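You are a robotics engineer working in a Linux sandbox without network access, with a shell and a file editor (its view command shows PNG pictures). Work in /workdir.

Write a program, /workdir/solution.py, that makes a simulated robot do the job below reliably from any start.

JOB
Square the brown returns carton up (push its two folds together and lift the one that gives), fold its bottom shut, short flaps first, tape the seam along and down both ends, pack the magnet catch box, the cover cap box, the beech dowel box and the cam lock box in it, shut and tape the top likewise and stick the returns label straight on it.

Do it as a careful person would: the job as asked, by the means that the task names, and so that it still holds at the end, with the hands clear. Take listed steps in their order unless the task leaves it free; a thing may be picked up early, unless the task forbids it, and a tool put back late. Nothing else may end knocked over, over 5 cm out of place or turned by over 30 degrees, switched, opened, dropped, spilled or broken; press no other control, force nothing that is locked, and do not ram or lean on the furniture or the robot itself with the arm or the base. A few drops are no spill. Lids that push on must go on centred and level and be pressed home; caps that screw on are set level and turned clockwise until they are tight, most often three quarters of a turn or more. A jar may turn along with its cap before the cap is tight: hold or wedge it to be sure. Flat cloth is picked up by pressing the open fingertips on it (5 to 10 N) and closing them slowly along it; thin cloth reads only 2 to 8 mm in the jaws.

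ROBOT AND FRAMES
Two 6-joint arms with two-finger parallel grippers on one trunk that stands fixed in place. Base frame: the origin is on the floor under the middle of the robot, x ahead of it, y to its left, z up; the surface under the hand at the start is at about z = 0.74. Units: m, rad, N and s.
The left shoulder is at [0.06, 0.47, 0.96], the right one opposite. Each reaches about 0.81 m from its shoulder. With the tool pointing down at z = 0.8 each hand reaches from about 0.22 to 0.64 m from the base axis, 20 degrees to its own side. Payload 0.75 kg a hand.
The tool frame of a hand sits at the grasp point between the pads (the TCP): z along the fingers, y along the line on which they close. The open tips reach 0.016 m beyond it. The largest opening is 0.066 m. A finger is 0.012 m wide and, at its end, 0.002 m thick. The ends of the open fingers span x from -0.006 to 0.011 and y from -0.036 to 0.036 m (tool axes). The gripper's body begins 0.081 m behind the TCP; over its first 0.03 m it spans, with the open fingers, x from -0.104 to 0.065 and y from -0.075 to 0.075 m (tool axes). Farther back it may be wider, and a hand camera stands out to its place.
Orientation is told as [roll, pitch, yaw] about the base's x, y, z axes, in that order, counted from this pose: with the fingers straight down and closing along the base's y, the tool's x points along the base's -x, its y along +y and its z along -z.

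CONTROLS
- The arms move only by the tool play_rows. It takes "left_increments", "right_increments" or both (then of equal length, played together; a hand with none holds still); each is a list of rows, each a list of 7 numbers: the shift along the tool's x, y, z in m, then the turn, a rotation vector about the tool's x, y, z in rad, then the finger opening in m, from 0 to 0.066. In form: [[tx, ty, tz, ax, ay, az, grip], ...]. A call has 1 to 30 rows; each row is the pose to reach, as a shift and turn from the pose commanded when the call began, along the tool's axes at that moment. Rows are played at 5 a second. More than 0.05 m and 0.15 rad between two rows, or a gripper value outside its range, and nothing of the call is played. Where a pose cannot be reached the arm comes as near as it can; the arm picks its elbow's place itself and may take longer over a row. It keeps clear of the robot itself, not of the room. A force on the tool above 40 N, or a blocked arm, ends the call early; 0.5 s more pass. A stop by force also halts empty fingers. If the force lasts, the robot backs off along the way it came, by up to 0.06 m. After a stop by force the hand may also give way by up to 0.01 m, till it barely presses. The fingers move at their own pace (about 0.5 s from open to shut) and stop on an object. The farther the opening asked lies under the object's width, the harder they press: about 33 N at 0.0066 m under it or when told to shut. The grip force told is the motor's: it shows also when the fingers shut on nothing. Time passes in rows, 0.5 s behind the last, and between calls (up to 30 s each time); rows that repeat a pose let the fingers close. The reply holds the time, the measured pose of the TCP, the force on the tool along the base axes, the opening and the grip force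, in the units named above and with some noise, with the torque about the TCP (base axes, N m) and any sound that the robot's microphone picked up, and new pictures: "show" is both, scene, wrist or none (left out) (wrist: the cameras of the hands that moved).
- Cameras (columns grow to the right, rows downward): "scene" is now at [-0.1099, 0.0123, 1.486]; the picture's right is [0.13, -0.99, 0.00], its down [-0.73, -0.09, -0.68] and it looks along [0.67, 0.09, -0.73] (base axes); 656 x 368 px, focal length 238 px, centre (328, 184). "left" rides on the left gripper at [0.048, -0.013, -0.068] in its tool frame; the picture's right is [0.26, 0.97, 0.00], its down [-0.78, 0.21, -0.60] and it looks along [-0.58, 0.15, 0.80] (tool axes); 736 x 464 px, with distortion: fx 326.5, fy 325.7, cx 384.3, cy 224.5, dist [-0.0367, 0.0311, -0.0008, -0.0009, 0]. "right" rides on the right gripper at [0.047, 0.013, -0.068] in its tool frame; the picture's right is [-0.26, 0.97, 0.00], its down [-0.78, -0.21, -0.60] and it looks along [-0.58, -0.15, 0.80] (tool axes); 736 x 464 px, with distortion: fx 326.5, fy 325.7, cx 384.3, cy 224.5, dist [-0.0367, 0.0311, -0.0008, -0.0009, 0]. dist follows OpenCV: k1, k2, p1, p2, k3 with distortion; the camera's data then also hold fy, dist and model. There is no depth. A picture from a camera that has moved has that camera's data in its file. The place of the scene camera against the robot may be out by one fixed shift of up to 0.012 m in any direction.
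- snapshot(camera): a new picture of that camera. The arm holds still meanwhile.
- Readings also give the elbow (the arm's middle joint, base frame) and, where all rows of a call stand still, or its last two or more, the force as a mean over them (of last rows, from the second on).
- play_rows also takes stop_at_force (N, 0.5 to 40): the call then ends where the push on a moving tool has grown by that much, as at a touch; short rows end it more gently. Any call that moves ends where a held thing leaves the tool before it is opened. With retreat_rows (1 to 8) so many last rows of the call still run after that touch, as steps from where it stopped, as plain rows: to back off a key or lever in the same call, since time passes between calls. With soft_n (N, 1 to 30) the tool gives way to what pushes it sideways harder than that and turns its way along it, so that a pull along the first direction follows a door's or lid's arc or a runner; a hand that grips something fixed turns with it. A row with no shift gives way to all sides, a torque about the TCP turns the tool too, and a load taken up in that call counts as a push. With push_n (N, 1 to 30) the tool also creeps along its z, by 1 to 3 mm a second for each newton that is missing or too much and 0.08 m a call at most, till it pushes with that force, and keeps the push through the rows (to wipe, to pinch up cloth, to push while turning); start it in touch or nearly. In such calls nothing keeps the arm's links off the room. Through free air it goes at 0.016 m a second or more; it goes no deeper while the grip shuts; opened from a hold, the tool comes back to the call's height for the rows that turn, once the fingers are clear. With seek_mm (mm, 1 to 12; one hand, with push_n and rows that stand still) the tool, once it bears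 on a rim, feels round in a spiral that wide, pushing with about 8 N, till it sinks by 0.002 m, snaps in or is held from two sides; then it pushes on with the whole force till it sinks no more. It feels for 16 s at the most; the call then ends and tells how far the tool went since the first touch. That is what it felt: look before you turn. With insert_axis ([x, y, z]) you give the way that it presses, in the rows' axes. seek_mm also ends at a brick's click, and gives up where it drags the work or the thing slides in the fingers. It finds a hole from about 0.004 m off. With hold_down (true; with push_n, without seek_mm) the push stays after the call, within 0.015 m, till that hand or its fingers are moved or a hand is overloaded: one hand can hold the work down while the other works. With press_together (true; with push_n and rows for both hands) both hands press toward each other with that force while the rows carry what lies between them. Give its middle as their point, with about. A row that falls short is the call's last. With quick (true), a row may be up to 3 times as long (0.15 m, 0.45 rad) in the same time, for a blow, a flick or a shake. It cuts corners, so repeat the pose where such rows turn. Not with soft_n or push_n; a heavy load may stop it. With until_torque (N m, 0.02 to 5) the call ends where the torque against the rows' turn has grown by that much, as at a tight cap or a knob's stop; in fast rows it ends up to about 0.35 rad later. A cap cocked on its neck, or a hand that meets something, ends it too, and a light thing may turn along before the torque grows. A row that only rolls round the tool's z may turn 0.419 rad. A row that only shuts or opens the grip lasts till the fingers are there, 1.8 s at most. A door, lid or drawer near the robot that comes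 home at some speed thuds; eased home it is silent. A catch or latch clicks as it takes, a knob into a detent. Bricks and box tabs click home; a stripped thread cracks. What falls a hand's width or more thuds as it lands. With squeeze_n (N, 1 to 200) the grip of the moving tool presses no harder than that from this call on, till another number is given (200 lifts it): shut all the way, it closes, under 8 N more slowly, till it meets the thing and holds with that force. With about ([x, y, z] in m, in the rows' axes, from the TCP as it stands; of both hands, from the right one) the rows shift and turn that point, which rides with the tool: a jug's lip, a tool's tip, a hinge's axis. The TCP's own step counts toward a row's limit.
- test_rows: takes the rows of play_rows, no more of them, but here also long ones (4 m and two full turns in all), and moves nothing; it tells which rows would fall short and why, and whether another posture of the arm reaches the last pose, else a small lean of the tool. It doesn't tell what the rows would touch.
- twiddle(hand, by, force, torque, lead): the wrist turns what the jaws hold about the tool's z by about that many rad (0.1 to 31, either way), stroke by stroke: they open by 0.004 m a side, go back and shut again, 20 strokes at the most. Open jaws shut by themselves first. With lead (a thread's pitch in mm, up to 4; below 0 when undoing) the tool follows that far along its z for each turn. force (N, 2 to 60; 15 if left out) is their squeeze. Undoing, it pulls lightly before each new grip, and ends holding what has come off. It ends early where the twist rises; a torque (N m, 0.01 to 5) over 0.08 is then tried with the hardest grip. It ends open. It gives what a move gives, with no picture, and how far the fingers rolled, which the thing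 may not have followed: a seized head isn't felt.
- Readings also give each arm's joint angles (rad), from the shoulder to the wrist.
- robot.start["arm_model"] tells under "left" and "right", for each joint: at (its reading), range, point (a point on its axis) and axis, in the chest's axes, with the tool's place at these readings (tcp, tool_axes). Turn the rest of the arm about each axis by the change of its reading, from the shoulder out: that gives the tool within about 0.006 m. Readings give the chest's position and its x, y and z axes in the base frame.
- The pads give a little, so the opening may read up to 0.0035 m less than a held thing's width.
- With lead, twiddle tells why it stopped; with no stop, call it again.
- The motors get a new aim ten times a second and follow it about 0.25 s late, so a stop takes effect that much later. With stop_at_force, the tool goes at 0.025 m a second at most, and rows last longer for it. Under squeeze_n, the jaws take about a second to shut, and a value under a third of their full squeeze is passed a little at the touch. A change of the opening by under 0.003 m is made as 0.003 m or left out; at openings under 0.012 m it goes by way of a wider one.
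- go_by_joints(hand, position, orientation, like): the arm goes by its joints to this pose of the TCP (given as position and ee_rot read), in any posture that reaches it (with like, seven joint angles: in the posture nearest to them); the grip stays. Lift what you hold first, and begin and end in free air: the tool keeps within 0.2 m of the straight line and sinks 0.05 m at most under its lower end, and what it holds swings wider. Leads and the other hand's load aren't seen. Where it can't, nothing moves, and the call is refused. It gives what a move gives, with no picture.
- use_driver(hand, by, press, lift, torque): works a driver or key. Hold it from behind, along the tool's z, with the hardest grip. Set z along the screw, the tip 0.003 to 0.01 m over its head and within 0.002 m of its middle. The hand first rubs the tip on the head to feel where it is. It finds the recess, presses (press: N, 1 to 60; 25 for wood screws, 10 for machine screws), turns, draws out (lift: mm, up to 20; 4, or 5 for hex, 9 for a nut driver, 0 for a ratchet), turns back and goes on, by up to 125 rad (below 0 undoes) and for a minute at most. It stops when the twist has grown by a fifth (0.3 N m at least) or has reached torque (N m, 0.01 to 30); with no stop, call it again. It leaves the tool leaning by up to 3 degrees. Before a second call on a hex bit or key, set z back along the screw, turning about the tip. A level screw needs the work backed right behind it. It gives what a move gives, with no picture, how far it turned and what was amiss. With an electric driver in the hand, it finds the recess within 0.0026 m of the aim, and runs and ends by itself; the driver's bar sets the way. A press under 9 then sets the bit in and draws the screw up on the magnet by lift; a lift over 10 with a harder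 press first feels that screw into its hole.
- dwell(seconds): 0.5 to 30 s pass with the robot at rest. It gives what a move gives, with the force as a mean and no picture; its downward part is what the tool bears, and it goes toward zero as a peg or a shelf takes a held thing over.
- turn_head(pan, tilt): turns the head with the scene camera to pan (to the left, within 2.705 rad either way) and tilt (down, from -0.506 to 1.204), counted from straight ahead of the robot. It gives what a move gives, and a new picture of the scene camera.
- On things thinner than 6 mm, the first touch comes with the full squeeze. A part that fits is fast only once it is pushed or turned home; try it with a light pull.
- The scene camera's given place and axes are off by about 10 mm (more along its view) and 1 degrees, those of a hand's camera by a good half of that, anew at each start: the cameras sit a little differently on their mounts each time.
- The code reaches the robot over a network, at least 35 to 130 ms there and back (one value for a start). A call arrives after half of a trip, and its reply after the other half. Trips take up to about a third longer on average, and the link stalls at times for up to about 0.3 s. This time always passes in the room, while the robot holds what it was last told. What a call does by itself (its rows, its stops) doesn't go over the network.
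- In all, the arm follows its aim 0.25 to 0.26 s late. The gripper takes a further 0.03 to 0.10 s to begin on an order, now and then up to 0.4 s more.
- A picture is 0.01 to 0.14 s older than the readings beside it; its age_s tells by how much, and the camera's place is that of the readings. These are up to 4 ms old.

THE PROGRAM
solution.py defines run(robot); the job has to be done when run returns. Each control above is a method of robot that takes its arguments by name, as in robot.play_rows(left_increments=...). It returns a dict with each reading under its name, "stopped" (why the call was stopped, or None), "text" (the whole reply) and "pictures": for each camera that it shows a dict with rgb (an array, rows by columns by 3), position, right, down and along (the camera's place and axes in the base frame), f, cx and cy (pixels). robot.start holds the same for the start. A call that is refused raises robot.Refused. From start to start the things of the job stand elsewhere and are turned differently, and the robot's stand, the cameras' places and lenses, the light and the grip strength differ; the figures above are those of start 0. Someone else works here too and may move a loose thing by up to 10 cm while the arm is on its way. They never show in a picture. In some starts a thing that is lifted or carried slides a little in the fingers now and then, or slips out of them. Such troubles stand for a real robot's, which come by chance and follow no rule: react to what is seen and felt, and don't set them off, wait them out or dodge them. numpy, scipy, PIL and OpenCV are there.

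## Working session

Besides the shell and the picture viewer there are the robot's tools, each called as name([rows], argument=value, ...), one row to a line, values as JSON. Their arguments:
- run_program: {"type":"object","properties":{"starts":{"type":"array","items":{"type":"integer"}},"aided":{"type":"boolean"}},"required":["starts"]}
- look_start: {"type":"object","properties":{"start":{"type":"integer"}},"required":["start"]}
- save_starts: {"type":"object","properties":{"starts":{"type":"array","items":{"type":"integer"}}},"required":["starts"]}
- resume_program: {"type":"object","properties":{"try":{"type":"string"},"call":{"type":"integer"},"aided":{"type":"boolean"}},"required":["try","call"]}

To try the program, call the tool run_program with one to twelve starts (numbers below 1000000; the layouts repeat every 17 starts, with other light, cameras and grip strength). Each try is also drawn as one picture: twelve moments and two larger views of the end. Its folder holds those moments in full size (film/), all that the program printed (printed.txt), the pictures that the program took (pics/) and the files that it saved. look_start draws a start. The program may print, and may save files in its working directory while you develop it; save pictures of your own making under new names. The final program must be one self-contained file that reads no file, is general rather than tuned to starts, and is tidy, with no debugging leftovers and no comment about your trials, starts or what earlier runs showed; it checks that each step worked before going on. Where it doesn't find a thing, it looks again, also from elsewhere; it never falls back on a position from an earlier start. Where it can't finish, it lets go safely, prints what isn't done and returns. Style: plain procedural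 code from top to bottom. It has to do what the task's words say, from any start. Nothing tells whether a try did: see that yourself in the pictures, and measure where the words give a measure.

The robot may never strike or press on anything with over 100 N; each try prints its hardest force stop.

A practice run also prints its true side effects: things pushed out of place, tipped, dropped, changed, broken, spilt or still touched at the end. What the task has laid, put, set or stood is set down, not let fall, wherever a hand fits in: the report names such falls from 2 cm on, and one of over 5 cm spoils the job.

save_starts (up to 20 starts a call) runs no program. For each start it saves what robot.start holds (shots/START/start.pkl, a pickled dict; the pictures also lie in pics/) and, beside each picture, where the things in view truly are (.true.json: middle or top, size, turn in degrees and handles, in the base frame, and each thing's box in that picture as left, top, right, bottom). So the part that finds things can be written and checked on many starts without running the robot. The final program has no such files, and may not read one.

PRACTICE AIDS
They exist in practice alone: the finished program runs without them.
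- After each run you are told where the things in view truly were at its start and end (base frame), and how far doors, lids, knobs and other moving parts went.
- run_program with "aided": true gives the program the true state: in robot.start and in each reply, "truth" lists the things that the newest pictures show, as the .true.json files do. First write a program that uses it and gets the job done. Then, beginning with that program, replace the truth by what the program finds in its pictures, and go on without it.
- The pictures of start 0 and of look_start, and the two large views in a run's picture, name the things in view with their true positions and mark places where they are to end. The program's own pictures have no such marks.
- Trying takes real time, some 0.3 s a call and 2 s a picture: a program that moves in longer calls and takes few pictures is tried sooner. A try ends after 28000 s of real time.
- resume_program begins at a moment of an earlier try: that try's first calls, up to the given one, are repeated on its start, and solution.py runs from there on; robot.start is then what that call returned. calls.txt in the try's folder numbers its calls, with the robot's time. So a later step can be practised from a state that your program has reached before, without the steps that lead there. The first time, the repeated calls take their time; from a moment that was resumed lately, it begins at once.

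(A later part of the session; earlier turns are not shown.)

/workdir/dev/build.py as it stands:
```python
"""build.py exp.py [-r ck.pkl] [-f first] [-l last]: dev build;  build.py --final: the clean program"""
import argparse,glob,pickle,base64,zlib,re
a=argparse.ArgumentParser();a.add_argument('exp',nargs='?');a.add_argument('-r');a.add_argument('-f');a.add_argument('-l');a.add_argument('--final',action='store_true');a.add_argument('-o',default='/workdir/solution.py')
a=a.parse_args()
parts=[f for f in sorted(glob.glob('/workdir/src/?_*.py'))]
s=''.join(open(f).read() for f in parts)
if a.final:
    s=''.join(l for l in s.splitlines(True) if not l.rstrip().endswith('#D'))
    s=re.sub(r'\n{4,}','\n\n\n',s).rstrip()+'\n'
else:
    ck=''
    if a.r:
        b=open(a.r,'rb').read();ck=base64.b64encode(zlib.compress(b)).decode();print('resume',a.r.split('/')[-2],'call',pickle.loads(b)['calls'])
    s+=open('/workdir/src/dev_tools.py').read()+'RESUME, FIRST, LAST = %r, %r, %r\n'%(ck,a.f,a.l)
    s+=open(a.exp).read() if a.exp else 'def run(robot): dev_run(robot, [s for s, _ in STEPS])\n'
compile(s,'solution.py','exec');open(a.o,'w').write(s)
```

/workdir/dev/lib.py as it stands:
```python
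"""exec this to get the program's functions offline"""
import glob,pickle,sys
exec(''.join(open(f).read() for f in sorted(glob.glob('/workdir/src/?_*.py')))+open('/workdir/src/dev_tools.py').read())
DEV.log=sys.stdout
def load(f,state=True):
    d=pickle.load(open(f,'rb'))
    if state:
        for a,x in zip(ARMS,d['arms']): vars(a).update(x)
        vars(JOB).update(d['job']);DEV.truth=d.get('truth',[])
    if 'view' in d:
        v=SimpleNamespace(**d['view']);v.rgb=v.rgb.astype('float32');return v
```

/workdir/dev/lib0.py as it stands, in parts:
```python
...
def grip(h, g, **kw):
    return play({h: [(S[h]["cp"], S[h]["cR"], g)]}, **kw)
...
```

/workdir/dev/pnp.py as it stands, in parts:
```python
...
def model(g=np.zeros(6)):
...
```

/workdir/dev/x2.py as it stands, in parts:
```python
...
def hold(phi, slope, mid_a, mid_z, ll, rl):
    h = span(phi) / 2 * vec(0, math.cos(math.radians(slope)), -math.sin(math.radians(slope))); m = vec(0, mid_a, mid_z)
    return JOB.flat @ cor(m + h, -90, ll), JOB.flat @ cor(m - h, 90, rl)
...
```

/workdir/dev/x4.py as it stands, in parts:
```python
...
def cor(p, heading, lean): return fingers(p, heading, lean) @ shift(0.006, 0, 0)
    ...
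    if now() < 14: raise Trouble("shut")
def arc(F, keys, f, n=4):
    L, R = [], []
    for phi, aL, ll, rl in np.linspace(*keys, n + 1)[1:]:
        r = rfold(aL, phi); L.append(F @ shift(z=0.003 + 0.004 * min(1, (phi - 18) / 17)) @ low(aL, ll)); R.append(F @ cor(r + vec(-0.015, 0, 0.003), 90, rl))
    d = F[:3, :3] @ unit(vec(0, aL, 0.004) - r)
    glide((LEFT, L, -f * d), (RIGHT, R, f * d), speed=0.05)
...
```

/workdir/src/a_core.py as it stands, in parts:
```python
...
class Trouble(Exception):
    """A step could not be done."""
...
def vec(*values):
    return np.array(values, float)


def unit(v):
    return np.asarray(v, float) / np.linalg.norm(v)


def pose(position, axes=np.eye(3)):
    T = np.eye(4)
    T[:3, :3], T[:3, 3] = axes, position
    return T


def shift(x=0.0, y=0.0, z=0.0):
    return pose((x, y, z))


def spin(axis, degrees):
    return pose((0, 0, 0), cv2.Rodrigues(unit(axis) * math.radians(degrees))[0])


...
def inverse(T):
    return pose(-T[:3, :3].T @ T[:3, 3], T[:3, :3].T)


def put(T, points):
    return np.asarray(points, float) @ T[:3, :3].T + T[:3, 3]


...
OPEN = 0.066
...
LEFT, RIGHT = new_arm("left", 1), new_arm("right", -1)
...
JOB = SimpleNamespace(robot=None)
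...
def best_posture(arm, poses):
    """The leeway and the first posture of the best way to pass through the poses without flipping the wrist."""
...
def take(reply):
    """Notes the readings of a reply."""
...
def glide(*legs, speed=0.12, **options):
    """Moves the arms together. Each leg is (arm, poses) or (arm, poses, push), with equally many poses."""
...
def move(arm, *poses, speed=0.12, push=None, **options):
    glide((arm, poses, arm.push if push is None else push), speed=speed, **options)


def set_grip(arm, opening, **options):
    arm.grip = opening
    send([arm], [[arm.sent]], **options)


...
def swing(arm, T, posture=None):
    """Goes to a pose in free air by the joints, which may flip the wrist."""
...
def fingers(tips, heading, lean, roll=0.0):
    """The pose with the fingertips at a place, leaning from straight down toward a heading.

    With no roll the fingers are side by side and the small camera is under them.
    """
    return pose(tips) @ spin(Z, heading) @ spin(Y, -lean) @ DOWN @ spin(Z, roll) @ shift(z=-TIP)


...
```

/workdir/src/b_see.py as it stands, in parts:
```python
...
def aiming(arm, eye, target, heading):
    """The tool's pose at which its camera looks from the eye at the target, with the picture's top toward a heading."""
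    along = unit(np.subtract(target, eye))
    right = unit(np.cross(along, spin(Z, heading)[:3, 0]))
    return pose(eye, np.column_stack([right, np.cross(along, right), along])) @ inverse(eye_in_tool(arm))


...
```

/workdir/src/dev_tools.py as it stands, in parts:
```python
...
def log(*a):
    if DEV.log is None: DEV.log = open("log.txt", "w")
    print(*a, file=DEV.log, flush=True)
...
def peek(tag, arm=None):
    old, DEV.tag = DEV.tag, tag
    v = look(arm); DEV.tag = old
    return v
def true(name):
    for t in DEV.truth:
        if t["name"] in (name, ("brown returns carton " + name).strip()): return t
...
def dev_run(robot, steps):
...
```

```bash
cd /workdir
python3 - <<'E'
s=open('dev/x4.py').read()
s=s[:s.index("def arc(")]+'''
def folds(phi, tilt, aP):
    t, u = math.radians(tilt), math.radians(phi - tilt); P = vec(0, aP, 0.007)
    return P + 0.21 * vec(0, math.cos(t), math.sin(t)), P + 0.15 * vec(0, -math.cos(u), math.sin(u))
def arc(k0, k1, n=4):
    F = JOB.flat; L, R = [], []
    for phi, tilt, aP, ll, rl, f in np.linspace(k0, k1, n + 1)[1:]:
        l, r = folds(phi, tilt, aP); L.append(F @ cor(l + vec(0, 0, 0.001 + 0.012 * math.sin(math.radians(ll)) * max(0, 1 - tilt / 3) - 0.004 * max(0, 1 - tilt / 3)), -90, ll)); R.append(F @ cor(r - 0.015 * X, 90, rl))
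    d = F[:3, :3] @ unit(l - r)
    glide((LEFT, L, -f * d), (RIGHT, R, f * d), speed=0.05)
def path(*K):
    for k0, k1 in zip(K, K[1:]): arc(k0, k1); peek("phi%d" % k1[0])
SQ = (85, 1, -0.22, 42, 30, 4)
def upright():
    path((18, 0, -0.107, 25, 30, 19), (35, 0.5, -0.115, 25, 30, 11), (60, 1, -0.17, 30, 30, 6), SQ)
def press(top):
    path(SQ, (105, 15, -0.22, 50, 35, 3), (top, top - 95, -0.22, 60, 40, 3), (105, 12, -0.22, 50, 35, 1.5), (90, 0, -0.22, 44, 30, 0.5), (top - 58, 0, -0.22, 40, 30, 0))
    peek("free")
def over():
    press(125); arc((67, 0, -0.22, 40, 30, 0), SQ); press(135);  arc((77, 0, -0.22, 40, 30, 0), SQ); press(140)
    d = JOB.flat[:3, 1]
    glide((LEFT, [shift(*(0.03 * d + 0.02 * Z)) @ LEFT.goal]), (RIGHT, [shift(*(-0.03 * d + 0.02 * Z)) @ RIGHT.goal])); peek("off")
def run(robot): dev_run(robot, [calibrate, opened, upright, over])
'''
open('dev/x6.py','w').write(s)
E
python3 dev/build.py dev/x6.py -r runs/021_start3/ck_upright.pkl
```

```text
resume 021_start3 call 56
```

resume_program(try="021_start3", call=56, aided=true)

```text
start 3: the program ran to its end; ended at 117 s after 43 calls; force stops 0; side effects: none; picture: runs/023_start3/film.png
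truly, at the start (base frame, m): brown returns carton middle [0.41, 0.005, 0.742], turned -90.0 degrees; magnet catch box middle [0.447, 0.315, 0.767], turned 159.0 degrees; brown returns carton inside top [0.365, 0.005, 0.818], turned -90.0 degrees; cover cap box middle [0.35, 0.353, 0.767], turned 159.0 degrees; beech dowel box middle [0.412, 0.225, 0.767], turned 159.0 degrees; cam lock box middle [0.315, 0.263, 0.767], turned 159.0 degrees; returns label middle [0.514, -0.335, 0.815], turned -90.0 degrees; returns board middle [0.381, 0.289, 0.744], turned 159.0 degrees; brown returns carton back bottom flap middle [0.321, -0.145, 0.751], turned to 0.0 degrees (shut 90.0, open 0.0); brown returns carton front bottom flap middle [0.321, 0.005, 0.742], turned to 0.0 degrees (shut 90.0, open 0.0); brown returns carton back wall middle [0.41, -0.145, 0.751], turned to 178.0 degrees (shut 90.0, open 0.0); brown returns carton left bottom flap middle [0.325, 0.035, 0.748], turned to 0.0 degrees (shut 90.0, open 0.0); brown returns carton left wall middle [0.41, 0.035, 0.748], turned to 2.0 degrees (shut 90.0, open 0.0); brown returns carton back top flap middle [0.499, -0.145, 0.751], turned to 0.0 degrees (shut 90.0, open 0.0); brown returns carton front top flap middle [0.499, 0.005, 0.742], turned to 0.0 degrees (shut 90.0, open 0.0); brown returns carton left top flap middle [0.495, 0.035, 0.748], turned to 0.0 degrees (shut 90.0, open 0.0)
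truly, at the end (base frame, m): brown returns carton middle [0.409, -0.168, 0.742], turned -89.0 degrees; magnet catch box middle [0.447, 0.315, 0.767], turned 159.0 degrees; brown returns carton inside top [0.365, -0.168, 0.818], turned -89.0 degrees; cover cap box middle [0.35, 0.353, 0.767], turned 159.0 degrees; beech dowel box middle [0.412, 0.225, 0.767], turned 159.0 degrees; cam lock box middle [0.315, 0.263, 0.767], turned 159.0 degrees; returns label middle [0.514, -0.335, 0.815], turned -90.0 degrees; brown returns carton right wall middle [0.41, -0.275, 0.819], turned to 89.8 degrees (shut 90.0, open 0.0); brown returns carton left wall middle [0.408, -0.061, 0.819], turned to 89.8 degrees (shut 90.0, open 0.0); brown returns carton back wall middle [0.409, -0.168, 0.895], turned to 90.2 degrees (shut 90.0, open 0.0); brown returns carton right bottom flap middle [0.325, -0.276, 0.818], turned to 0.1 degrees (shut 90.0, open 0.0); brown returns carton back bottom flap middle [0.32, -0.169, 0.895], turned to 0.0 degrees (shut 90.0, open 0.0); brown returns carton left top flap middle [0.493, -0.061, 0.819], turned to 0.0 degrees (shut 90.0, open 0.0); brown returns carton left bottom flap middle [0.323, -0.062, 0.819], turned to 0.0 degrees (shut 90.0, open 0.0); brown returns carton right top flap middle [0.495, -0.273, 0.818], turned to 1.6 degrees (shut 90.0, open 0.0); brown returns carton back top flap middle [0.498, -0.168, 0.895], turned to 0.0 degrees (shut 90.0, open 0.0)
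truly, parts that move: brown returns carton back bottom flap turns from 90 (shut) to 0 (open) degrees: 0 at the start, 0 to 0 on the way, 0 at the end; brown returns carton front bottom flap turns from 90 (shut) to 0 (open) degrees: 0 at the start, 0 to 0.8 on the way, 0.8 at the end; brown returns carton back wall turns from 90 (shut) to 0 (open) degrees: 178 at the start, 45 to 178 on the way, 90.2 at the end; brown returns carton left bottom flap turns from 90 (shut) to 0 (open) degrees: 0 at the start, 0 to 0 on the way, 0 at the end; brown returns carton left wall turns from 90 (shut) to 0 (open) degrees: 2 at the start, 2 to 135 on the way, 89.8 at the end; brown returns carton back top flap turns from 90 (shut) to 0 (open) degrees: 0 at the start, 0 to 0 on the way, 0 at the end; brown returns carton front top flap turns from 90 (shut) to 0 (open) degrees: 0 at the start, 0 to 0 on the way, 0 at the end; brown returns carton left top flap turns from 90 (shut) to 0 (open) degrees: 0 at the start, 0 to 0 on the way, 0 at the end
```

```bash
cd /workdir; dev/lg 023 upright 90 | grep  '^  v\|!!\|Trouble' | head -40; python3 dev/mont.py runs/023_start3/v00*s_*.pkl -k 170 50 490 250 -s 1.2 -c 3
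```

```text
  v001s_phi35 t=74 K[0.405 -0.067 0.788] x[0.02 1.00 0.02] z[1.00 -0.02 0.01] phi=34.8 
  v002s_phi60 t=76 K[0.411 -0.101 0.816] x[0.01 1.00 0.08] z[1.00 -0.02 0.01] phi=62.8 
  v003s_phi85 t=78 K[0.411 -0.118 0.827] x[0.02 1.00 0.08] z[1.00 -0.02 0.00] phi=88.0 
  v004s_phi105 t=80 K[0.409 -0.113 0.848] x[0.01 0.96 0.28] z[1.00 -0.01 0.00] phi=106.6 
  v005s_phi125 t=82 K[0.409 -0.118 0.872] x[0.01 0.86 0.52] z[1.00 -0.02 -0.00] phi=125.9 
  v006s_phi105 t=85 K[0.411 -0.108 0.842] x[0.02 0.97 0.23] z[1.00 -0.02 -0.00] phi=105.7 
  v007s_phi90 t=87 K[0.411 -0.110 0.821] x[0.02 1.00 0.03] z[1.00 -0.02 -0.00] phi=90.9 
  v008s_phi67 t=89 K[0.409 -0.140 0.812] x[0.01 1.00 0.00] z[1.00 -0.01 0.00] phi=66.3 
  v009s_free t=89 K[0.409 -0.140 0.812] x[0.01 1.00 0.00] z[1.00 -0.01 0.00] phi=66.2 
  v010s_phi105 t=93 K[0.409 -0.115 0.818] x[0.01 1.00 -0.00] z[1.00 -0.01 0.00] phi=94.0 
  v011s_phi135 t=96 K[0.411 -0.144 0.854] x[0.01 0.92 0.39] z[1.00 -0.01 -0.00] phi=135.0 
  v012s_phi105 t=100 K[0.411 -0.140 0.814] x[0.01 1.00 0.00] z[1.00 -0.01 -0.00] phi=110.7
  v013s_phi90 t=102 K[0.410 -0.144 0.815] x[0.01 1.00 0.00] z[1.00 -0.01 0.00] phi=107.2 
  v014s_phi77 t=103 K[0.410 -0.159 0.818] x[0.01 1.00 0.00] z[1.00 -0.01 0.00] phi=95.5 
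  v015s_free t=103 K[0.410 -0.159 0.818] x[0.01 1.00 0.00] z[1.00 -0.01 0.00] phi=95.5 
  v016s_phi105 t=107 K[0.409 -0.143 0.815] x[0.01 1.00 0.00] z[1.00 -0.01 0.01] phi=108.5 
  v017s_phi140 t=110 K[0.413 -0.149 0.856] x[0.02 0.91 0.41] z[1.00 -0.02 -0.00] phi=135.0
  v018s_phi105 t=113 K[0.410 -0.143 0.814] x[-0.00 1.00 0.00] z[1.00 0.00 -0.00] phi=109.6
  v019s_phi90 t=115 K[0.410 -0.148 0.816] x[-0.00 1.00 -0.00] z[1.00 0.00 0.00] phi=105.9 
  v020s_phi82 t=116 K[0.410 -0.157 0.818] x[-0.00 1.00 -0.00] z[1.00 0.00 0.00] phi=99.0 r
  v021s_free t=116 K[0.410 -0.157 0.818] x[-0.00 1.00 -0.00] z[1.00 0.00 0.00] phi=99.0 rt
  v022s_off t=117 K[0.409 -0.168 0.818] x[-0.01 1.00 0.00] z[1.00 0.01 -0.00] phi=89.8 rt=
```

```bash
cd /workdir
cat > dev/x7.py <<'E'
def gun_true():
    t = true("red tape gun")
    return pose(t["centre"]) @ spin(Z, t["yaw"]) @ shift(0.0343 + 0.1074, 0.008 - 0.0624)
def take_gun():
    peek("gun"); G = gun_true(); log(true("red tape gun"))
    JOB.hold = shift(-0.09 - 0.1074, 0.0369, -0.004) @ fingers((0, 0, 0), 0, LEAN) @ shift(z=0.021)
    RIGHT.grip = 0.05
    T = G @ JOB.hold
    swing(RIGHT, T @ shift(z=-0.1)); move(RIGHT, T, speed=0.06); peek("open", RIGHT)
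    set_grip(RIGHT, 0.0); peek("shut", RIGHT)
    RIGHT.load = (0.35, put(inverse(JOB.hold), (-0.1, 0.05, 0)))
    move(RIGHT, shift(z=0.15) @ T, speed=0.06); peek("up", RIGHT); peek("up"); log(true("red tape gun"))
    take(JOB.robot.dwell(seconds=3)); peek("up"); log(true("red tape gun"), RIGHT.force)
def gun_at(p, alpha):
    return pose(p, np.column_stack([-Z, X, -Y])) @ spin(Z, -alpha) @ JOB.hold
def run_gun():
    P = lambda x, z, alpha: gun_at((x, -0.13, 0.753 + 0.012 + z), alpha)
    move(RIGHT, shift(z=0.1) @ RIGHT.goal, P(0.49, 0.1, -25)); peek("ready"); log(true("red tape gun")); peek("ready", RIGHT)
    LEFT.grip = OPEN
    eye = aiming(LEFT, (0.36, 0.04, 0.88), (0.43, -0.13, 0.80), -60); swing(LEFT, eye); peek("ready", LEFT)
    move(RIGHT, P(0.49, 0.0, -25), speed=0.04); move(RIGHT, P(0.49, 0.0, -25), P(0.49, 0.0, -25), push=-8 * Z); peek("down", LEFT)
    move(RIGHT, P(0.43, 0, -25), speed=0.03); peek("pull", LEFT); peek("pull")
    move(RIGHT, P(0.35, 0, -25), speed=0.03); peek("pull", LEFT); peek("pull")
def cut():
    P = lambda x, z, alpha: gun_at((x, -0.13, 0.753 + 0.012 + z), alpha)
    for a in (20, 40, 55, 65):
        move(RIGHT, P(0.35, 0, a), speed=0.05); peek("a%d" % a, LEFT)
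    move(RIGHT, P(0.33, 0.05, 55), push=0 * Z, speed=0.05); peek("off", LEFT); peek("off")
LEAN = 30
def run(robot): dev_run(robot, [calibrate, take_gun, run_gun, cut])
E
python3 - <<'E'
exec(open('/workdir/dev/lib.py').read())
G=pose((0,0,0), np.column_stack([-Z, X, -Y])) @ spin(Z, -25); print(G[:3,:3].round(2))
E
sed -i 's/@ spin(Z, -alpha) @ JOB.hold/@ spin(Z, alpha) @ JOB.hold/' dev/x7.py
python3 dev/build.py dev/x7.py -r runs/011_start3/ck_sq.pkl -f take_gun
```

```text
[[-0.42  0.91  0.  ]
 [ 0.    0.   -1.  ]
 [-0.91 -0.42  0.  ]]
resume 011_start3 call 47
```

```bash
cd /workdir; sed -i 's/@ spin(Z, alpha) @ JOB.hold/@ spin(Z, -alpha) @ JOB.hold/' dev/x7.py; python3 dev/build.py dev/x7.py -r runs/011_start3/ck_sq.pkl -f take_gun -l take_gun
```

```text
resume 011_start3 call 47
```

resume_program(try="011_start3", call=47, aided=true)

```text
start 3: the program ran to its end; ended at 60 s after 2 calls; force stops 0; side effects: none; picture: runs/024_start3/film.png
truly, at the start (base frame, m): brown returns carton middle [0.41, 0.005, 0.742], turned -90.0 degrees; magnet catch box middle [0.447, 0.315, 0.767], turned 159.0 degrees; brown returns carton inside top [0.365, 0.005, 0.818], turned -90.0 degrees; cover cap box middle [0.35, 0.353, 0.767], turned 159.0 degrees; beech dowel box middle [0.412, 0.225, 0.767], turned 159.0 degrees; cam lock box middle [0.315, 0.263, 0.767], turned 159.0 degrees; returns label middle [0.514, -0.335, 0.815], turned -90.0 degrees; returns board middle [0.381, 0.289, 0.744], turned 159.0 degrees; brown returns carton back bottom flap middle [0.321, -0.145, 0.751], turned to 0.0 degrees (shut 90.0, open 0.0); brown returns carton front bottom flap middle [0.321, 0.005, 0.742], turned to 0.0 degrees (shut 90.0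, open 0.0); brown returns carton back wall middle [0.41, -0.145, 0.751], turned to 178.0 degrees (shut 90.0, open 0.0); brown returns carton left bottom flap middle [0.325, 0.035, 0.748], turned to 0.0 degrees (shut 90.0, open 0.0); brown returns carton left wall middle [0.41, 0.035, 0.748], turned to 2.0 degrees (shut 90.0, open 0.0); brown returns carton back top flap middle [0.499, -0.145, 0.751], turned to 0.0 degrees (shut 90.0, open 0.0); brown returns carton front top flap middle [0.499, 0.005, 0.742], turned to 0.0 degrees (shut 90.0, open 0.0); brown returns carton left top flap middle [0.495, 0.035, 0.748], turned to 0.0 degrees (shut 90.0, open 0.0)
truly, at the end (base frame, m): brown returns carton middle [0.41, 0.005, 0.742], turned -90.0 degrees; magnet catch box middle [0.447, 0.315, 0.767], turned 159.0 degrees; brown returns carton inside top [0.365, 0.005, 0.818], turned -90.0 degrees; cover cap box middle [0.35, 0.353, 0.767], turned 159.0 degrees; beech dowel box middle [0.412, 0.225, 0.767], turned 159.0 degrees; cam lock box middle [0.315, 0.263, 0.767], turned 159.0 degrees; returns label middle [0.514, -0.335, 0.815], turned -90.0 degrees; red tape gun middle [0.439, -0.47, 0.769], turned 0.0 degrees; label feeder middle [0.54, -0.335, 0.777], turned -90.0 degrees; brown returns carton back bottom flap middle [0.321, -0.145, 0.751], turned to 0.0 degrees (shut 90.0, open 0.0); brown returns carton back wall middle [0.41, -0.145, 0.751], turned to 178.0 degrees (shut 90.0, open 0.0); brown returns carton right top flap middle [0.495, -0.175, 0.744], turned to -0.0 degrees (shut 90.0, open 0.0); returns board middle [0.381, 0.289, 0.744], turned 159.0 degrees; brown returns carton back top flap middle [0.499, -0.145, 0.751], turned to 0.0 degrees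 (shut 90.0, open 0.0)
truly, parts that move: brown returns carton back bottom flap turns from 90 (shut) to 0 (open) degrees: 0 at the start, 0 to 0 on the way, 0 at the end; brown returns carton front bottom flap turns from 90 (shut) to 0 (open) degrees: 0 at the start, 0 to 0 on the way, 0 at the end; brown returns carton back wall turns from 90 (shut) to 0 (open) degrees: 178 at the start, 178 to 178 on the way, 178 at the end; brown returns carton left bottom flap turns from 90 (shut) to 0 (open) degrees: 0 at the start, 0 to 0 on the way, 0 at the end; brown returns carton left wall turns from 90 (shut) to 0 (open) degrees: 2 at the start, 2 to 2 on the way, 2 at the end; brown returns carton back top flap turns from 90 (shut) to 0 (open) degrees: 0 at the start, 0 to 0 on the way, 0 at the end; brown returns carton front top flap turns from 90 (shut) to 0 (open) degrees: 0 at the start, 0 to 0 on the way, 0 at the end; brown returns carton left top flap turns from 90 (shut) to 0 (open) degrees: 0 at the start, 0 to 0 on the way, 0 at the end
         ~~~~^^^^^^^^^^^^^^^^^^^^^^
  File "solution.py", line 268, in move
    glide((arm, poses, arm.push if push is None else push), speed=speed, **options)
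    ~~~~~^^^^^^^^^^^^^^^^^^^^^^^^^^^^^^^^^^^^^^^^^^^^^^^^^^^^^^^^^^^^^^^^^^^^^^^^^^
  File "solution.py", line 264, in glide
    send(arms, [commands_for(*each) for each in zip(arms, tracks, pushes)], **options)
                ~~~~~~~~~~~~^^^^^^^
  File "solution.py", line 221, in commands_for
    raise Trouble(f"the {arm.name} arm cannot reach {T[:3, 3].round(3)}")
<run_path>.Trouble: the right arm cannot reach [ 0.386 -0.488  0.761]
```

```bash
cd /workdir; dev/lg 024 take_gun 160 | cut -c1-170 | head -30; python3 dev/mont.py runs/024_start3/v00[2-5]*.pkl -s 0.8 -c 2
```

```text
== take_gun call 47 t=0 real 0
  v001s_gun t=0 K[0.410 -0.070 0.746] x[0.00 1.00 0.00] z[1.00 -0.00 -0.00] phi=2.0 
{'name': 'red tape gun', 'centre': [0.439, -0.47, 0.769], 'size': [0.307, 0.125, 0.058], 'yaw': 0.0, 'tilt': 0, 'foot_top_z': [0.74, 0.798], 'handles': [[0.346,
    49 r p[0.344 -0.488 0.833] e[-0.2 -0.4 0.1] r[0.0 0.0 -0.0] f[-0 -1 2] w66.0 q[-0.1 -0.2 2.7 0.5 0.1 -0.6]
Traceback (most recent call last):
  File "solution.py", line 665, in dev_run
    s()
    ~^^
  File "solution.py", line 680, in take_gun
    swing(RIGHT, T @ shift(z=-0.1)); move(RIGHT, T, speed=0.06); peek("open", RIGHT)
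                                     ~~~~^^^^^^^^^^^^^^^^^^^^^^
  File "solution.py", line 268, in move
    glide((arm, poses, arm.push if push is None else push), speed=speed, **options)
    ~~~~~^^^^^^^^^^^^^^^^^^^^^^^^^^^^^^^^^^^^^^^^^^^^^^^^^^^^^^^^^^^^^^^^^^^^^^^^^^
  File "solution.py", line 264, in glide
    send(arms, [commands_for(*each) for each in zip(arms, tracks, pushes)], **options)
                ~~~~~~~~~~~~^^^^^^^
  File "solution.py", line 221, in commands_for
    raise Trouble(f"the {arm.name} arm cannot reach {T[:3, 3].round(3)}")
<run_path>.Trouble: the right arm cannot reach [ 0.386 -0.488  0.761]
Traceback (most recent call last):
  File "/workdir/dev/mont.py", line 22, in <module>
    a=a.parse_args();mont(a.files,a.c,a.s,a.o,a.f,a.k)
                     ~~~~^^^^^^^^^^^^^^^^^^^^^^^^^^^^^
  File "/workdir/dev/mont.py", line 9, in mont
    im=load(f).copy()
       ~~~~^^^
  File "/workdir/dev/mont.py", line 4, in load
    if f.endswith('.pkl'): return pickle.load(open(f,'rb'))['pic']['rgb']
                                              ~~~~^^^^^^^^
FileNotFoundError: [Errno 2] No such file or directory: 'runs/024_start3/v00[2-5]*.pkl'
```

```bash
cd /workdir; sed -i 's/^LEAN = 30/LEAN = 0/' dev/x7.py; python3 dev/build.py dev/x7.py -r runs/011_start3/ck_sq.pkl -f take_gun -l take_gun
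```

```text
resume 011_start3 call 47
```

resume_program(try="011_start3", call=47, aided=true)

```text
start 3: the program ran to its end; ended at 71 s after 11 calls; force stops 0; side effects: returns gun is still touched; picture: runs/025_start3/film.png
truly, at the start (base frame, m): brown returns carton middle [0.41, 0.005, 0.742], turned -90.0 degrees; magnet catch box middle [0.447, 0.315, 0.767], turned 159.0 degrees; brown returns carton inside top [0.365, 0.005, 0.818], turned -90.0 degrees; cover cap box middle [0.35, 0.353, 0.767], turned 159.0 degrees; beech dowel box middle [0.412, 0.225, 0.767], turned 159.0 degrees; cam lock box middle [0.315, 0.263, 0.767], turned 159.0 degrees; returns label middle [0.514, -0.335, 0.815], turned -90.0 degrees; returns board middle [0.381, 0.289, 0.744], turned 159.0 degrees; brown returns carton back bottom flap middle [0.321, -0.145, 0.751], turned to 0.0 degrees (shut 90.0, open 0.0); brown returns carton front bottom flap middle [0.321, 0.005, 0.742], turned to 0.0 degrees (shut 90.0, open 0.0); brown returns carton back wall middle [0.41, -0.145, 0.751], turned to 178.0 degrees (shut 90.0, open 0.0); brown returns carton left bottom flap middle [0.325, 0.035, 0.748], turned to 0.0 degrees (shut 90.0, open 0.0); brown returns carton left wall middle [0.41, 0.035, 0.748], turned to 2.0 degrees (shut 90.0, open 0.0); brown returns carton back top flap middle [0.499, -0.145, 0.751], turned to 0.0 degrees (shut 90.0, open 0.0); brown returns carton front top flap middle [0.499, 0.005, 0.742], turned to 0.0 degrees (shut 90.0, open 0.0); brown returns carton left top flap middle [0.495, 0.035, 0.748], turned to 0.0 degrees (shut 90.0, open 0.0)
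truly, at the end (base frame, m): brown returns carton middle [0.41, 0.005, 0.742], turned -90.0 degrees; magnet catch box middle [0.447, 0.315, 0.767], turned 159.0 degrees; brown returns carton inside top [0.365, 0.005, 0.818], turned -90.0 degrees; cover cap box middle [0.35, 0.353, 0.767], turned 159.0 degrees; beech dowel box middle [0.412, 0.225, 0.767], turned 159.0 degrees; cam lock box middle [0.315, 0.263, 0.767], turned 159.0 degrees; returns label middle [0.514, -0.335, 0.815], turned -90.0 degrees; red tape gun middle [0.441, -0.473, 0.883], turned -1.0 degrees; label feeder middle [0.54, -0.335, 0.777], turned -90.0 degrees; brown returns carton right top flap middle [0.495, -0.175, 0.744], turned to -0.0 degrees (shut 90.0, open 0.0); returns board middle [0.381, 0.289, 0.744], turned 159.0 degrees; brown returns carton back wall middle [0.41, -0.145, 0.751], turned to 178.0 degrees (shut 90.0, open 0.0); brown returns carton back bottom flap middle [0.321, -0.145, 0.751], turned to 0.0 degrees (shut 90.0, open 0.0); brown returns carton back top flap middle [0.499, -0.145, 0.751], turned to 0.0 degrees (shut 90.0, open 0.0)
truly, parts that move: brown returns carton back bottom flap turns from 90 (shut) to 0 (open) degrees: 0 at the start, 0 to 0 on the way, 0 at the end; brown returns carton front bottom flap turns from 90 (shut) to 0 (open) degrees: 0 at the start, 0 to 0 on the way, 0 at the end; brown returns carton back wall turns from 90 (shut) to 0 (open) degrees: 178 at the start, 178 to 178 on the way, 178 at the end; brown returns carton left bottom flap turns from 90 (shut) to 0 (open) degrees: 0 at the start, 0 to 0 on the way, 0 at the end; brown returns carton left wall turns from 90 (shut) to 0 (open) degrees: 2 at the start, 2 to 2 on the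 way, 2 at the end; brown returns carton back top flap turns from 90 (shut) to 0 (open) degrees: 0 at the start, 0 to 0 on the way, 0 at the end; brown returns carton front top flap turns from 90 (shut) to 0 (open) degrees: 0 at the start, 0 to 0 on the way, 0 at the end; brown returns carton left top flap turns from 90 (shut) to 0 (open) degrees: 0 at the start, 0 to 0 on the way, 0 at the end
```

```bash
cd /workdir; dev/lg 025 take_gun 260 | head -30; python3 dev/mont.py runs/025_start3/v00[2-5]*.pkl -s 0.8 -c 2
```

```text
== take_gun call 47 t=0 real 0
  v001s_gun t=0 K[0.410 -0.070 0.746] x[0.00 1.00 0.00] z[1.00 -0.00 -0.00] phi=2.0 
{'name': 'red tape gun', 'centre': [0.439, -0.47, 0.769], 'size': [0.307, 0.125, 0.058], 'yaw': 0.0, 'tilt': 0, 'foot_top_z': [0.74, 0.798], 'handles': [[0.346, -0.487, 0.769]]}
    49 r p[0.386 -0.489 0.847] e[2.0 -1.0 2.6] r[-0.2 -0.7 0.2] f[-6 1 1] w66.0 q[-0.1 0.1 2.2 0.0 0.9 -0.0]
    50 r p[0.383 -0.489 0.746] e[-0.4 -1.4 2.0] r[-0.1 0.0 -0.1] f[1 1 4] w50.0 q[-0.1 0.4 2.2 0.0 0.5 -0.0]
  v002r_open t=62 
    52 r p[0.383 -0.490 0.745] e[0.1 -2.1 1.2] r[-0.1 -0.2 -0.1] f[-0 1 5] w21.6 q[-0.1 0.4 2.2 0.0 0.5 -0.0]
  v003r_shut t=64 
    54 r p[0.384 -0.489 0.894] e[0.2 -1.7 0.1] r[-0.3 -0.3 -0.3] f[1 -2 -10] w21.6 q[-0.1 0.0 2.1 0.0 1.0 -0.0]
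  v004r_up t=67 
  v005s_up t=67 K[0.410 -0.070 0.746] x[-0.00 1.00 0.00] z[1.00 0.00 -0.00] phi=2.0 
{'name': 'red tape gun', 'centre': [0.439, -0.473, 0.881], 'size': [0.307, 0.125, 0.058], 'yaw': -1.0, 'tilt': 35, 'foot_top_z': [0.767, 0.994], 'handles': [[0.363, -0.489, 0.935]]}
  v006s_up t=71 K[0.410 -0.070 0.746] x[-0.00 1.00 0.00] z[1.00 0.00 -0.00] phi=2.0 
{'name': 'red tape gun', 'centre': [0.441, -0.473, 0.883], 'size': [0.307, 0.125, 0.058], 'yaw': -1.0, 'tilt': 35, 'foot_top_z': [0.77, 0.996], 'handles': [[0.364, -0.489, 0.937]]} [ 2.4 -0.6 -9.1]
== end call 58 t=71 real 19
```

View /workdir/dev/v.png

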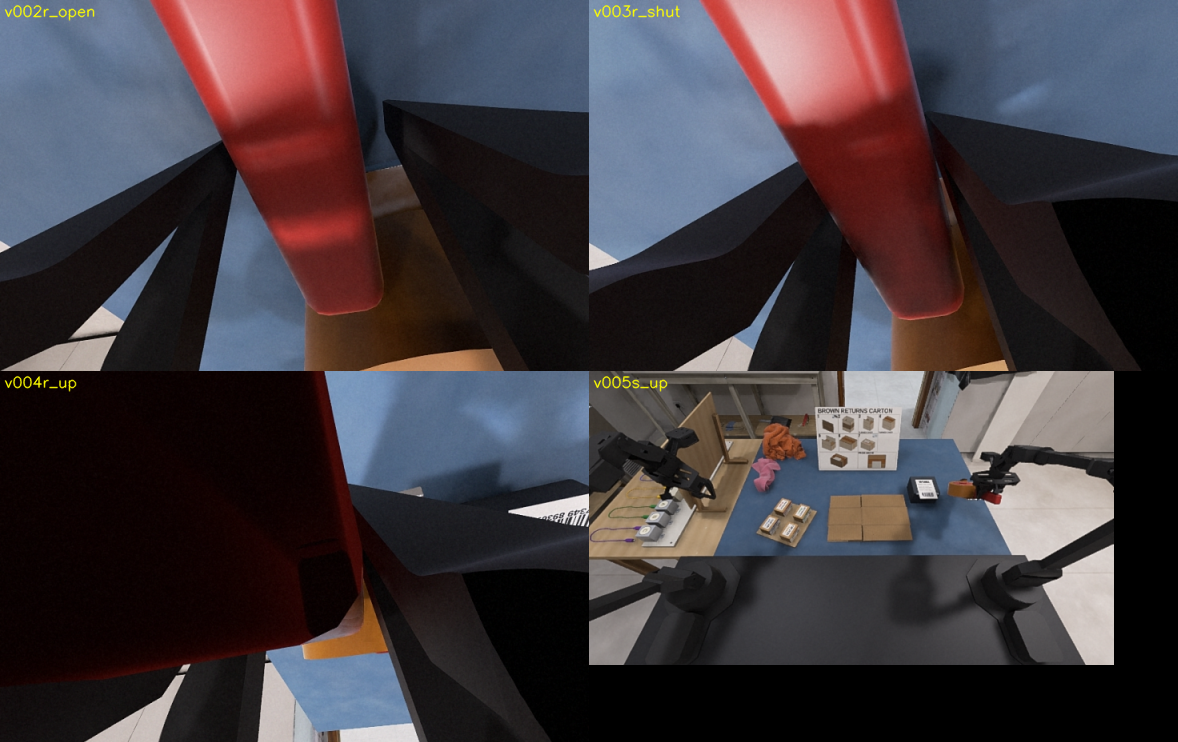

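```bash
cd /workdir; ls runs/004_start0/g*.pkl; python3 dev/mont.py runs/004_start0/g*.pkl -s 0.85 -c 2
```

```text
runs/004_start0/g0.pkl
runs/004_start0/g1.pkl
runs/004_start0/g10.pkl
runs/004_start0/g11.pkl
runs/004_start0/g12.pkl
runs/004_start0/g13.pkl
runs/004_start0/g14.pkl
runs/004_start0/g2.pkl
runs/004_start0/g3.pkl
runs/004_start0/g4.pkl
runs/004_start0/g5.pkl
runs/004_start0/g7.pkl
runs/004_start0/g9.pkl
```

```bash
cd /workdir; python3 dev/mont.py runs/004_start0/g*.pkl -s 0.45 -c 4
```

```text
(no output)
```

View /workdir/dev/v.png

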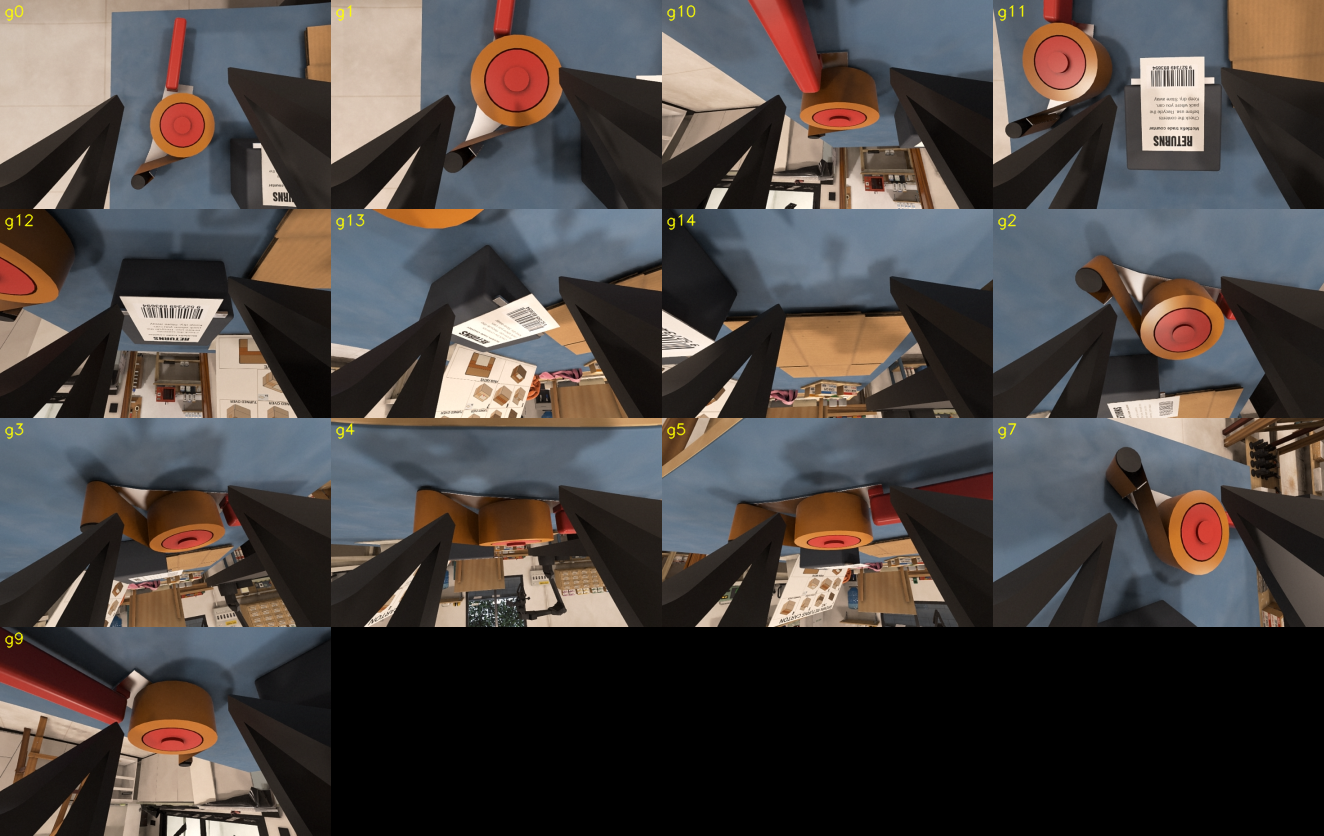

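```bash
cd /workdir
python3 - <<'E'
s=open('dev/x7.py').read()
s=s.replace("def gun_at(", '''def regauge():
    peek("g"); t = true("red tape gun"); log(t)
    G = pose(t["centre"]) @ spin(Z, t["yaw"]) @ spin(Y, t["tilt"]) @ shift(0.0343 + 0.1074, 0.008 - 0.0624)
    JOB.hold = inverse(G) @ RIGHT.pose; log(JOB.hold.round(3))
    RIGHT.load = (0.35, put(inverse(JOB.hold), (-0.1, 0.05, 0)))
def gun_at(''')
s=s.replace("take_gun, run_gun","take_gun, regauge, run_gun")
s=s.replace("move(RIGHT, shift(z=0.1) @ RIGHT.goal, P(0.49, 0.1, -25));", "move(RIGHT, shift(z=0.1) @ RIGHT.goal); swing(RIGHT, P(0.49, 0.1, -25));")
open('dev/x7.py','w').write(s)
E
python3 dev/build.py dev/x7.py -r runs/025_start3/ck_end.pkl -f regauge
```

```text
resume 025_start3 call 58
```

resume_program(try="025_start3", call=58, aided=true)

```text
start 3: the program ran to its end; ended at 75 s after 5 calls; force stops 0; side effects: returns gun is still touched; picture: runs/026_start3/film.png
truly, at the start (base frame, m): brown returns carton middle [0.41, 0.005, 0.742], turned -90.0 degrees; magnet catch box middle [0.447, 0.315, 0.767], turned 159.0 degrees; brown returns carton inside top [0.365, 0.005, 0.818], turned -90.0 degrees; cover cap box middle [0.35, 0.353, 0.767], turned 159.0 degrees; beech dowel box middle [0.412, 0.225, 0.767], turned 159.0 degrees; cam lock box middle [0.315, 0.263, 0.767], turned 159.0 degrees; returns label middle [0.514, -0.335, 0.815], turned -90.0 degrees; returns board middle [0.381, 0.289, 0.744], turned 159.0 degrees; brown returns carton back bottom flap middle [0.321, -0.145, 0.751], turned to 0.0 degrees (shut 90.0, open 0.0); brown returns carton front bottom flap middle [0.321, 0.005, 0.742], turned to 0.0 degrees (shut 90.0, open 0.0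); brown returns carton back wall middle [0.41, -0.145, 0.751], turned to 178.0 degrees (shut 90.0, open 0.0); brown returns carton left bottom flap middle [0.325, 0.035, 0.748], turned to 0.0 degrees (shut 90.0, open 0.0); brown returns carton left wall middle [0.41, 0.035, 0.748], turned to 2.0 degrees (shut 90.0, open 0.0); brown returns carton back top flap middle [0.499, -0.145, 0.751], turned to 0.0 degrees (shut 90.0, open 0.0); brown returns carton front top flap middle [0.499, 0.005, 0.742], turned to 0.0 degrees (shut 90.0, open 0.0); brown returns carton left top flap middle [0.495, 0.035, 0.748], turned to 0.0 degrees (shut 90.0, open 0.0)
truly, at the end (base frame, m): brown returns carton middle [0.41, 0.005, 0.742], turned -90.0 degrees; magnet catch box middle [0.447, 0.315, 0.767], turned 159.0 degrees; brown returns carton inside top [0.365, 0.005, 0.818], turned -90.0 degrees; cover cap box middle [0.35, 0.353, 0.767], turned 159.0 degrees; beech dowel box middle [0.412, 0.225, 0.767], turned 159.0 degrees; cam lock box middle [0.315, 0.263, 0.767], turned 159.0 degrees; returns label middle [0.514, -0.335, 0.815], turned -90.0 degrees; red tape gun middle [0.487, -0.128, 1.006], turned -3.0 degrees; brown returns carton back wall middle [0.41, -0.145, 0.751], turned to 178.0 degrees (shut 90.0, open 0.0); brown returns carton back top flap middle [0.499, -0.145, 0.751], turned to 0.0 degrees (shut 90.0, open 0.0); brown returns carton back bottom flap middle [0.321, -0.145, 0.751], turned to 0.0 degrees (shut 90.0, open 0.0); brown returns carton front top flap middle [0.499, 0.005, 0.742], turned to 0.0 degrees (shut 90.0, open 0.0); brown returns carton left wall middle [0.41, 0.035, 0.748], turned to 2.0 degrees (shut 90.0, open 0.0); brown returns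 carton left top flap middle [0.495, 0.035, 0.748], turned to 0.0 degrees (shut 90.0, open 0.0); brown returns carton front bottom flap middle [0.321, 0.005, 0.742], turned to 0.0 degrees (shut 90.0, open 0.0); brown returns carton left bottom flap middle [0.325, 0.035, 0.748], turned to 0.0 degrees (shut 90.0, open 0.0)
truly, parts that move: brown returns carton back bottom flap turns from 90 (shut) to 0 (open) degrees: 0 at the start, 0 to 0 on the way, 0 at the end; brown returns carton front bottom flap turns from 90 (shut) to 0 (open) degrees: 0 at the start, 0 to 0 on the way, 0 at the end; brown returns carton back wall turns from 90 (shut) to 0 (open) degrees: 178 at the start, 178 to 178 on the way, 178 at the end; brown returns carton left bottom flap turns from 90 (shut) to 0 (open) degrees: 0 at the start, 0 to 0 on the way, 0 at the end; brown returns carton left wall turns from 90 (shut) to 0 (open) degrees: 2 at the start, 2 to 2 on the way, 2 at the end; brown returns carton back top flap turns from 90 (shut) to 0 (open) degrees: 0 at the start, 0 to 0 on the way, 0 at the end; brown returns carton front top flap turns from 90 (shut) to 0 (open) degrees: 0 at the start, 0 to 0 on the way, 0 at the end; brown returns carton left top flap turns from 90 (shut) to 0 (open) degrees: 0 at the start, 0 to 0 on the way, 0 at the end
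Traceback (most recent call last):
  File "solution.py", line 665, in dev_run
    s()
    ~^^
  File "solution.py", line 696, in run_gun
    eye = aiming(LEFT, (0.36, 0.04, 0.88), (0.43, -0.13, 0.80), -60); swing(LEFT, eye); peek("ready", LEFT)
                                                                      ~~~~~^^^^^^^^^^^
  File "solution.py", line 298, in swing
    raise Trouble(f"the {arm.name} arm cannot reach {T[:3, 3].round(3)}")
<run_path>.Trouble: the left arm cannot reach [ 0.392 -0.031  0.846]
```

```bash
cd /workdir; dev/lg 026 regauge 200 | head -50; python3 dev/mont.py runs/026_start3/v*l_*.pkl -s 0.6 -c 3
```

```text
== regauge call 58 t=0 real 0
  v001s_g t=0 K[0.410 -0.070 0.746] x[-0.00 1.00 0.00] z[1.00 0.00 0.00] phi=2.0 
{'name': 'red tape gun', 'centre': [0.441, -0.473, 0.883], 'size': [0.307, 0.125, 0.058], 'yaw': -1.0, 'tilt': 35, 'foot_top_z': [0.77, 0.996], 'handles': [[0.364, -0.489, 0.937]]}
[[-0.815 -0.008  0.58  -0.204]
 [-0.014  1.    -0.006  0.038]
 [-0.58  -0.013 -0.815 -0.008]
 [ 0.     0.     0.     1.   ]]
== run_gun call 59 t=0 real 1
    60 r p[0.383 -0.489 0.992] e[-0.2 -1.5 -2.1] r[-0.4 0.1 -0.4] f[1 0 -9] w21.6 q[-0.1 -0.1 1.9 0.0 1.4 -0.0]
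    61 r p[0.447 -0.105 1.048] e[5.5 3.7 -9.4] r[-0.5 0.8 0.0] f[8 4 -4] w21.6 q[0.5 0.1 1.7 1.1 0.7 1.3]
  v002s_ready t=75 K[0.410 -0.070 0.746] x[0.00 1.00 0.00] z[1.00 -0.00 0.00] phi=2.0 
{'name': 'red tape gun', 'centre': [0.487, -0.128, 1.005], 'size': [0.307, 0.125, 0.058], 'yaw': -3.0, 'tilt': 88, 'foot_top_z': [0.839, 1.172], 'handles': [[0.433, -0.127, 1.084]]}
  v003r_ready t=75 
Traceback (most recent call last):
  File "solution.py", line 665, in dev_run
    s()
    ~^^
  File "solution.py", line 696, in run_gun
    eye = aiming(LEFT, (0.36, 0.04, 0.88), (0.43, -0.13, 0.80), -60); swing(LEFT, eye); peek("ready", LEFT)
                                                                      ~~~~~^^^^^^^^^^^
  File "solution.py", line 298, in swing
    raise Trouble(f"the {arm.name} arm cannot reach {T[:3, 3].round(3)}")
<run_path>.Trouble: the left arm cannot reach [ 0.392 -0.031  0.846]
Traceback (most recent call last):
  File "/workdir/dev/mont.py", line 22, in <module>
    a=a.parse_args();mont(a.files,a.c,a.s,a.o,a.f,a.k)
                     ~~~~^^^^^^^^^^^^^^^^^^^^^^^^^^^^^
  File "/workdir/dev/mont.py", line 9, in mont
    im=load(f).copy()
       ~~~~^^^
  File "/workdir/dev/mont.py", line 4, in load
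    if f.endswith('.pkl'): return pickle.load(open(f,'rb'))['pic']['rgb']
                                              ~~~~^^^^^^^^
FileNotFoundError: [Errno 2] No such file or directory: 'runs/026_start3/v*l_*.pkl'
```

```bash
cd /workdir; cat >> src/dev_tools.py <<'E'
def spy(arm, eye, target, low=0.79):
    best = None
    for h in range(0, 360, 15):
        T = aiming(arm, np.array(eye, float), target, h) @ np.eye(4)
        for roll in range(0, 360, 15):
            T = aiming(arm, np.array(eye, float), target, h); room, q = best_posture(arm, [T])
            z = min(put(T, p)[2] for p in ((0, 0.04, 0.016), (0, -0.04, 0.016), (0, 0.075, -0.09), (0, -0.075, -0.09), (-0.104, 0, -0.12), (0, 0, -0.2)))
            if z > low and room > 0.05 and (best is None or min(room, 0.3) + z > best[0]): best = (min(room, 0.3) + z, T, q)
            break
    if best is None: raise Trouble("no spy pose")
    swing(arm, best[1], best[2])
E
python3 - <<'E'
s=open('dev/x7.py').read()
s=s.replace("eye = aiming(LEFT, (0.36, 0.04, 0.88), (0.43, -0.13, 0.80), -60); swing(LEFT, eye);", "spy(LEFT, (0.42, 0.07, 0.86), (0.43, -0.13, 0.78));")
s=s.replace("""def run_gun():
    P = lambda x, z, alpha: gun_at((x, -0.13, 0.753 + 0.012 + z), alpha)
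    move(RIGHT, shift(z=0.1) @ RIGHT.goal); swing(RIGHT, P(0.49, 0.1, -25));""","""def P(x, z, alpha): return gun_at((x, -0.13, 0.753 + 0.012 + z), alpha)
def ready():
    move(RIGHT, shift(z=0.1) @ RIGHT.goal); swing(RIGHT, P(0.49, 0.1, -25));""")
s=s.replace("""    move(RIGHT, P(0.49, 0.0, -25), speed=0.04);""","""def run_gun():
    move(RIGHT, P(0.49, 0.0, -25), speed=0.04);""").replace("regauge, run_gun","regauge, ready, run_gun")
open('dev/x7.py','w').write(s)
E
python3 dev/build.py dev/x7.py -r runs/025_start3/ck_end.pkl -f regauge;python3 - <<'E'
exec(open('/workdir/dev/lib.py').read())
load('/workdir/runs/026_start3/v002s_ready.pkl')
swing=lambda a,T,q: print(T.round(2),q.round(2))
spy(LEFT, (0.42, 0.07, 0.86), (0.43, -0.13, 0.78))
E
```

```text
resume 025_start3 call 58
[[ 0.32  0.94  0.11  0.42]
 [ 0.82 -0.21 -0.53 -0.01]
 [-0.47  0.26 -0.84  0.83]
 [ 0.    0.    0.    1.  ]] [ 0.83  0.72  1.38  0.52  0.57 -1.37]
```

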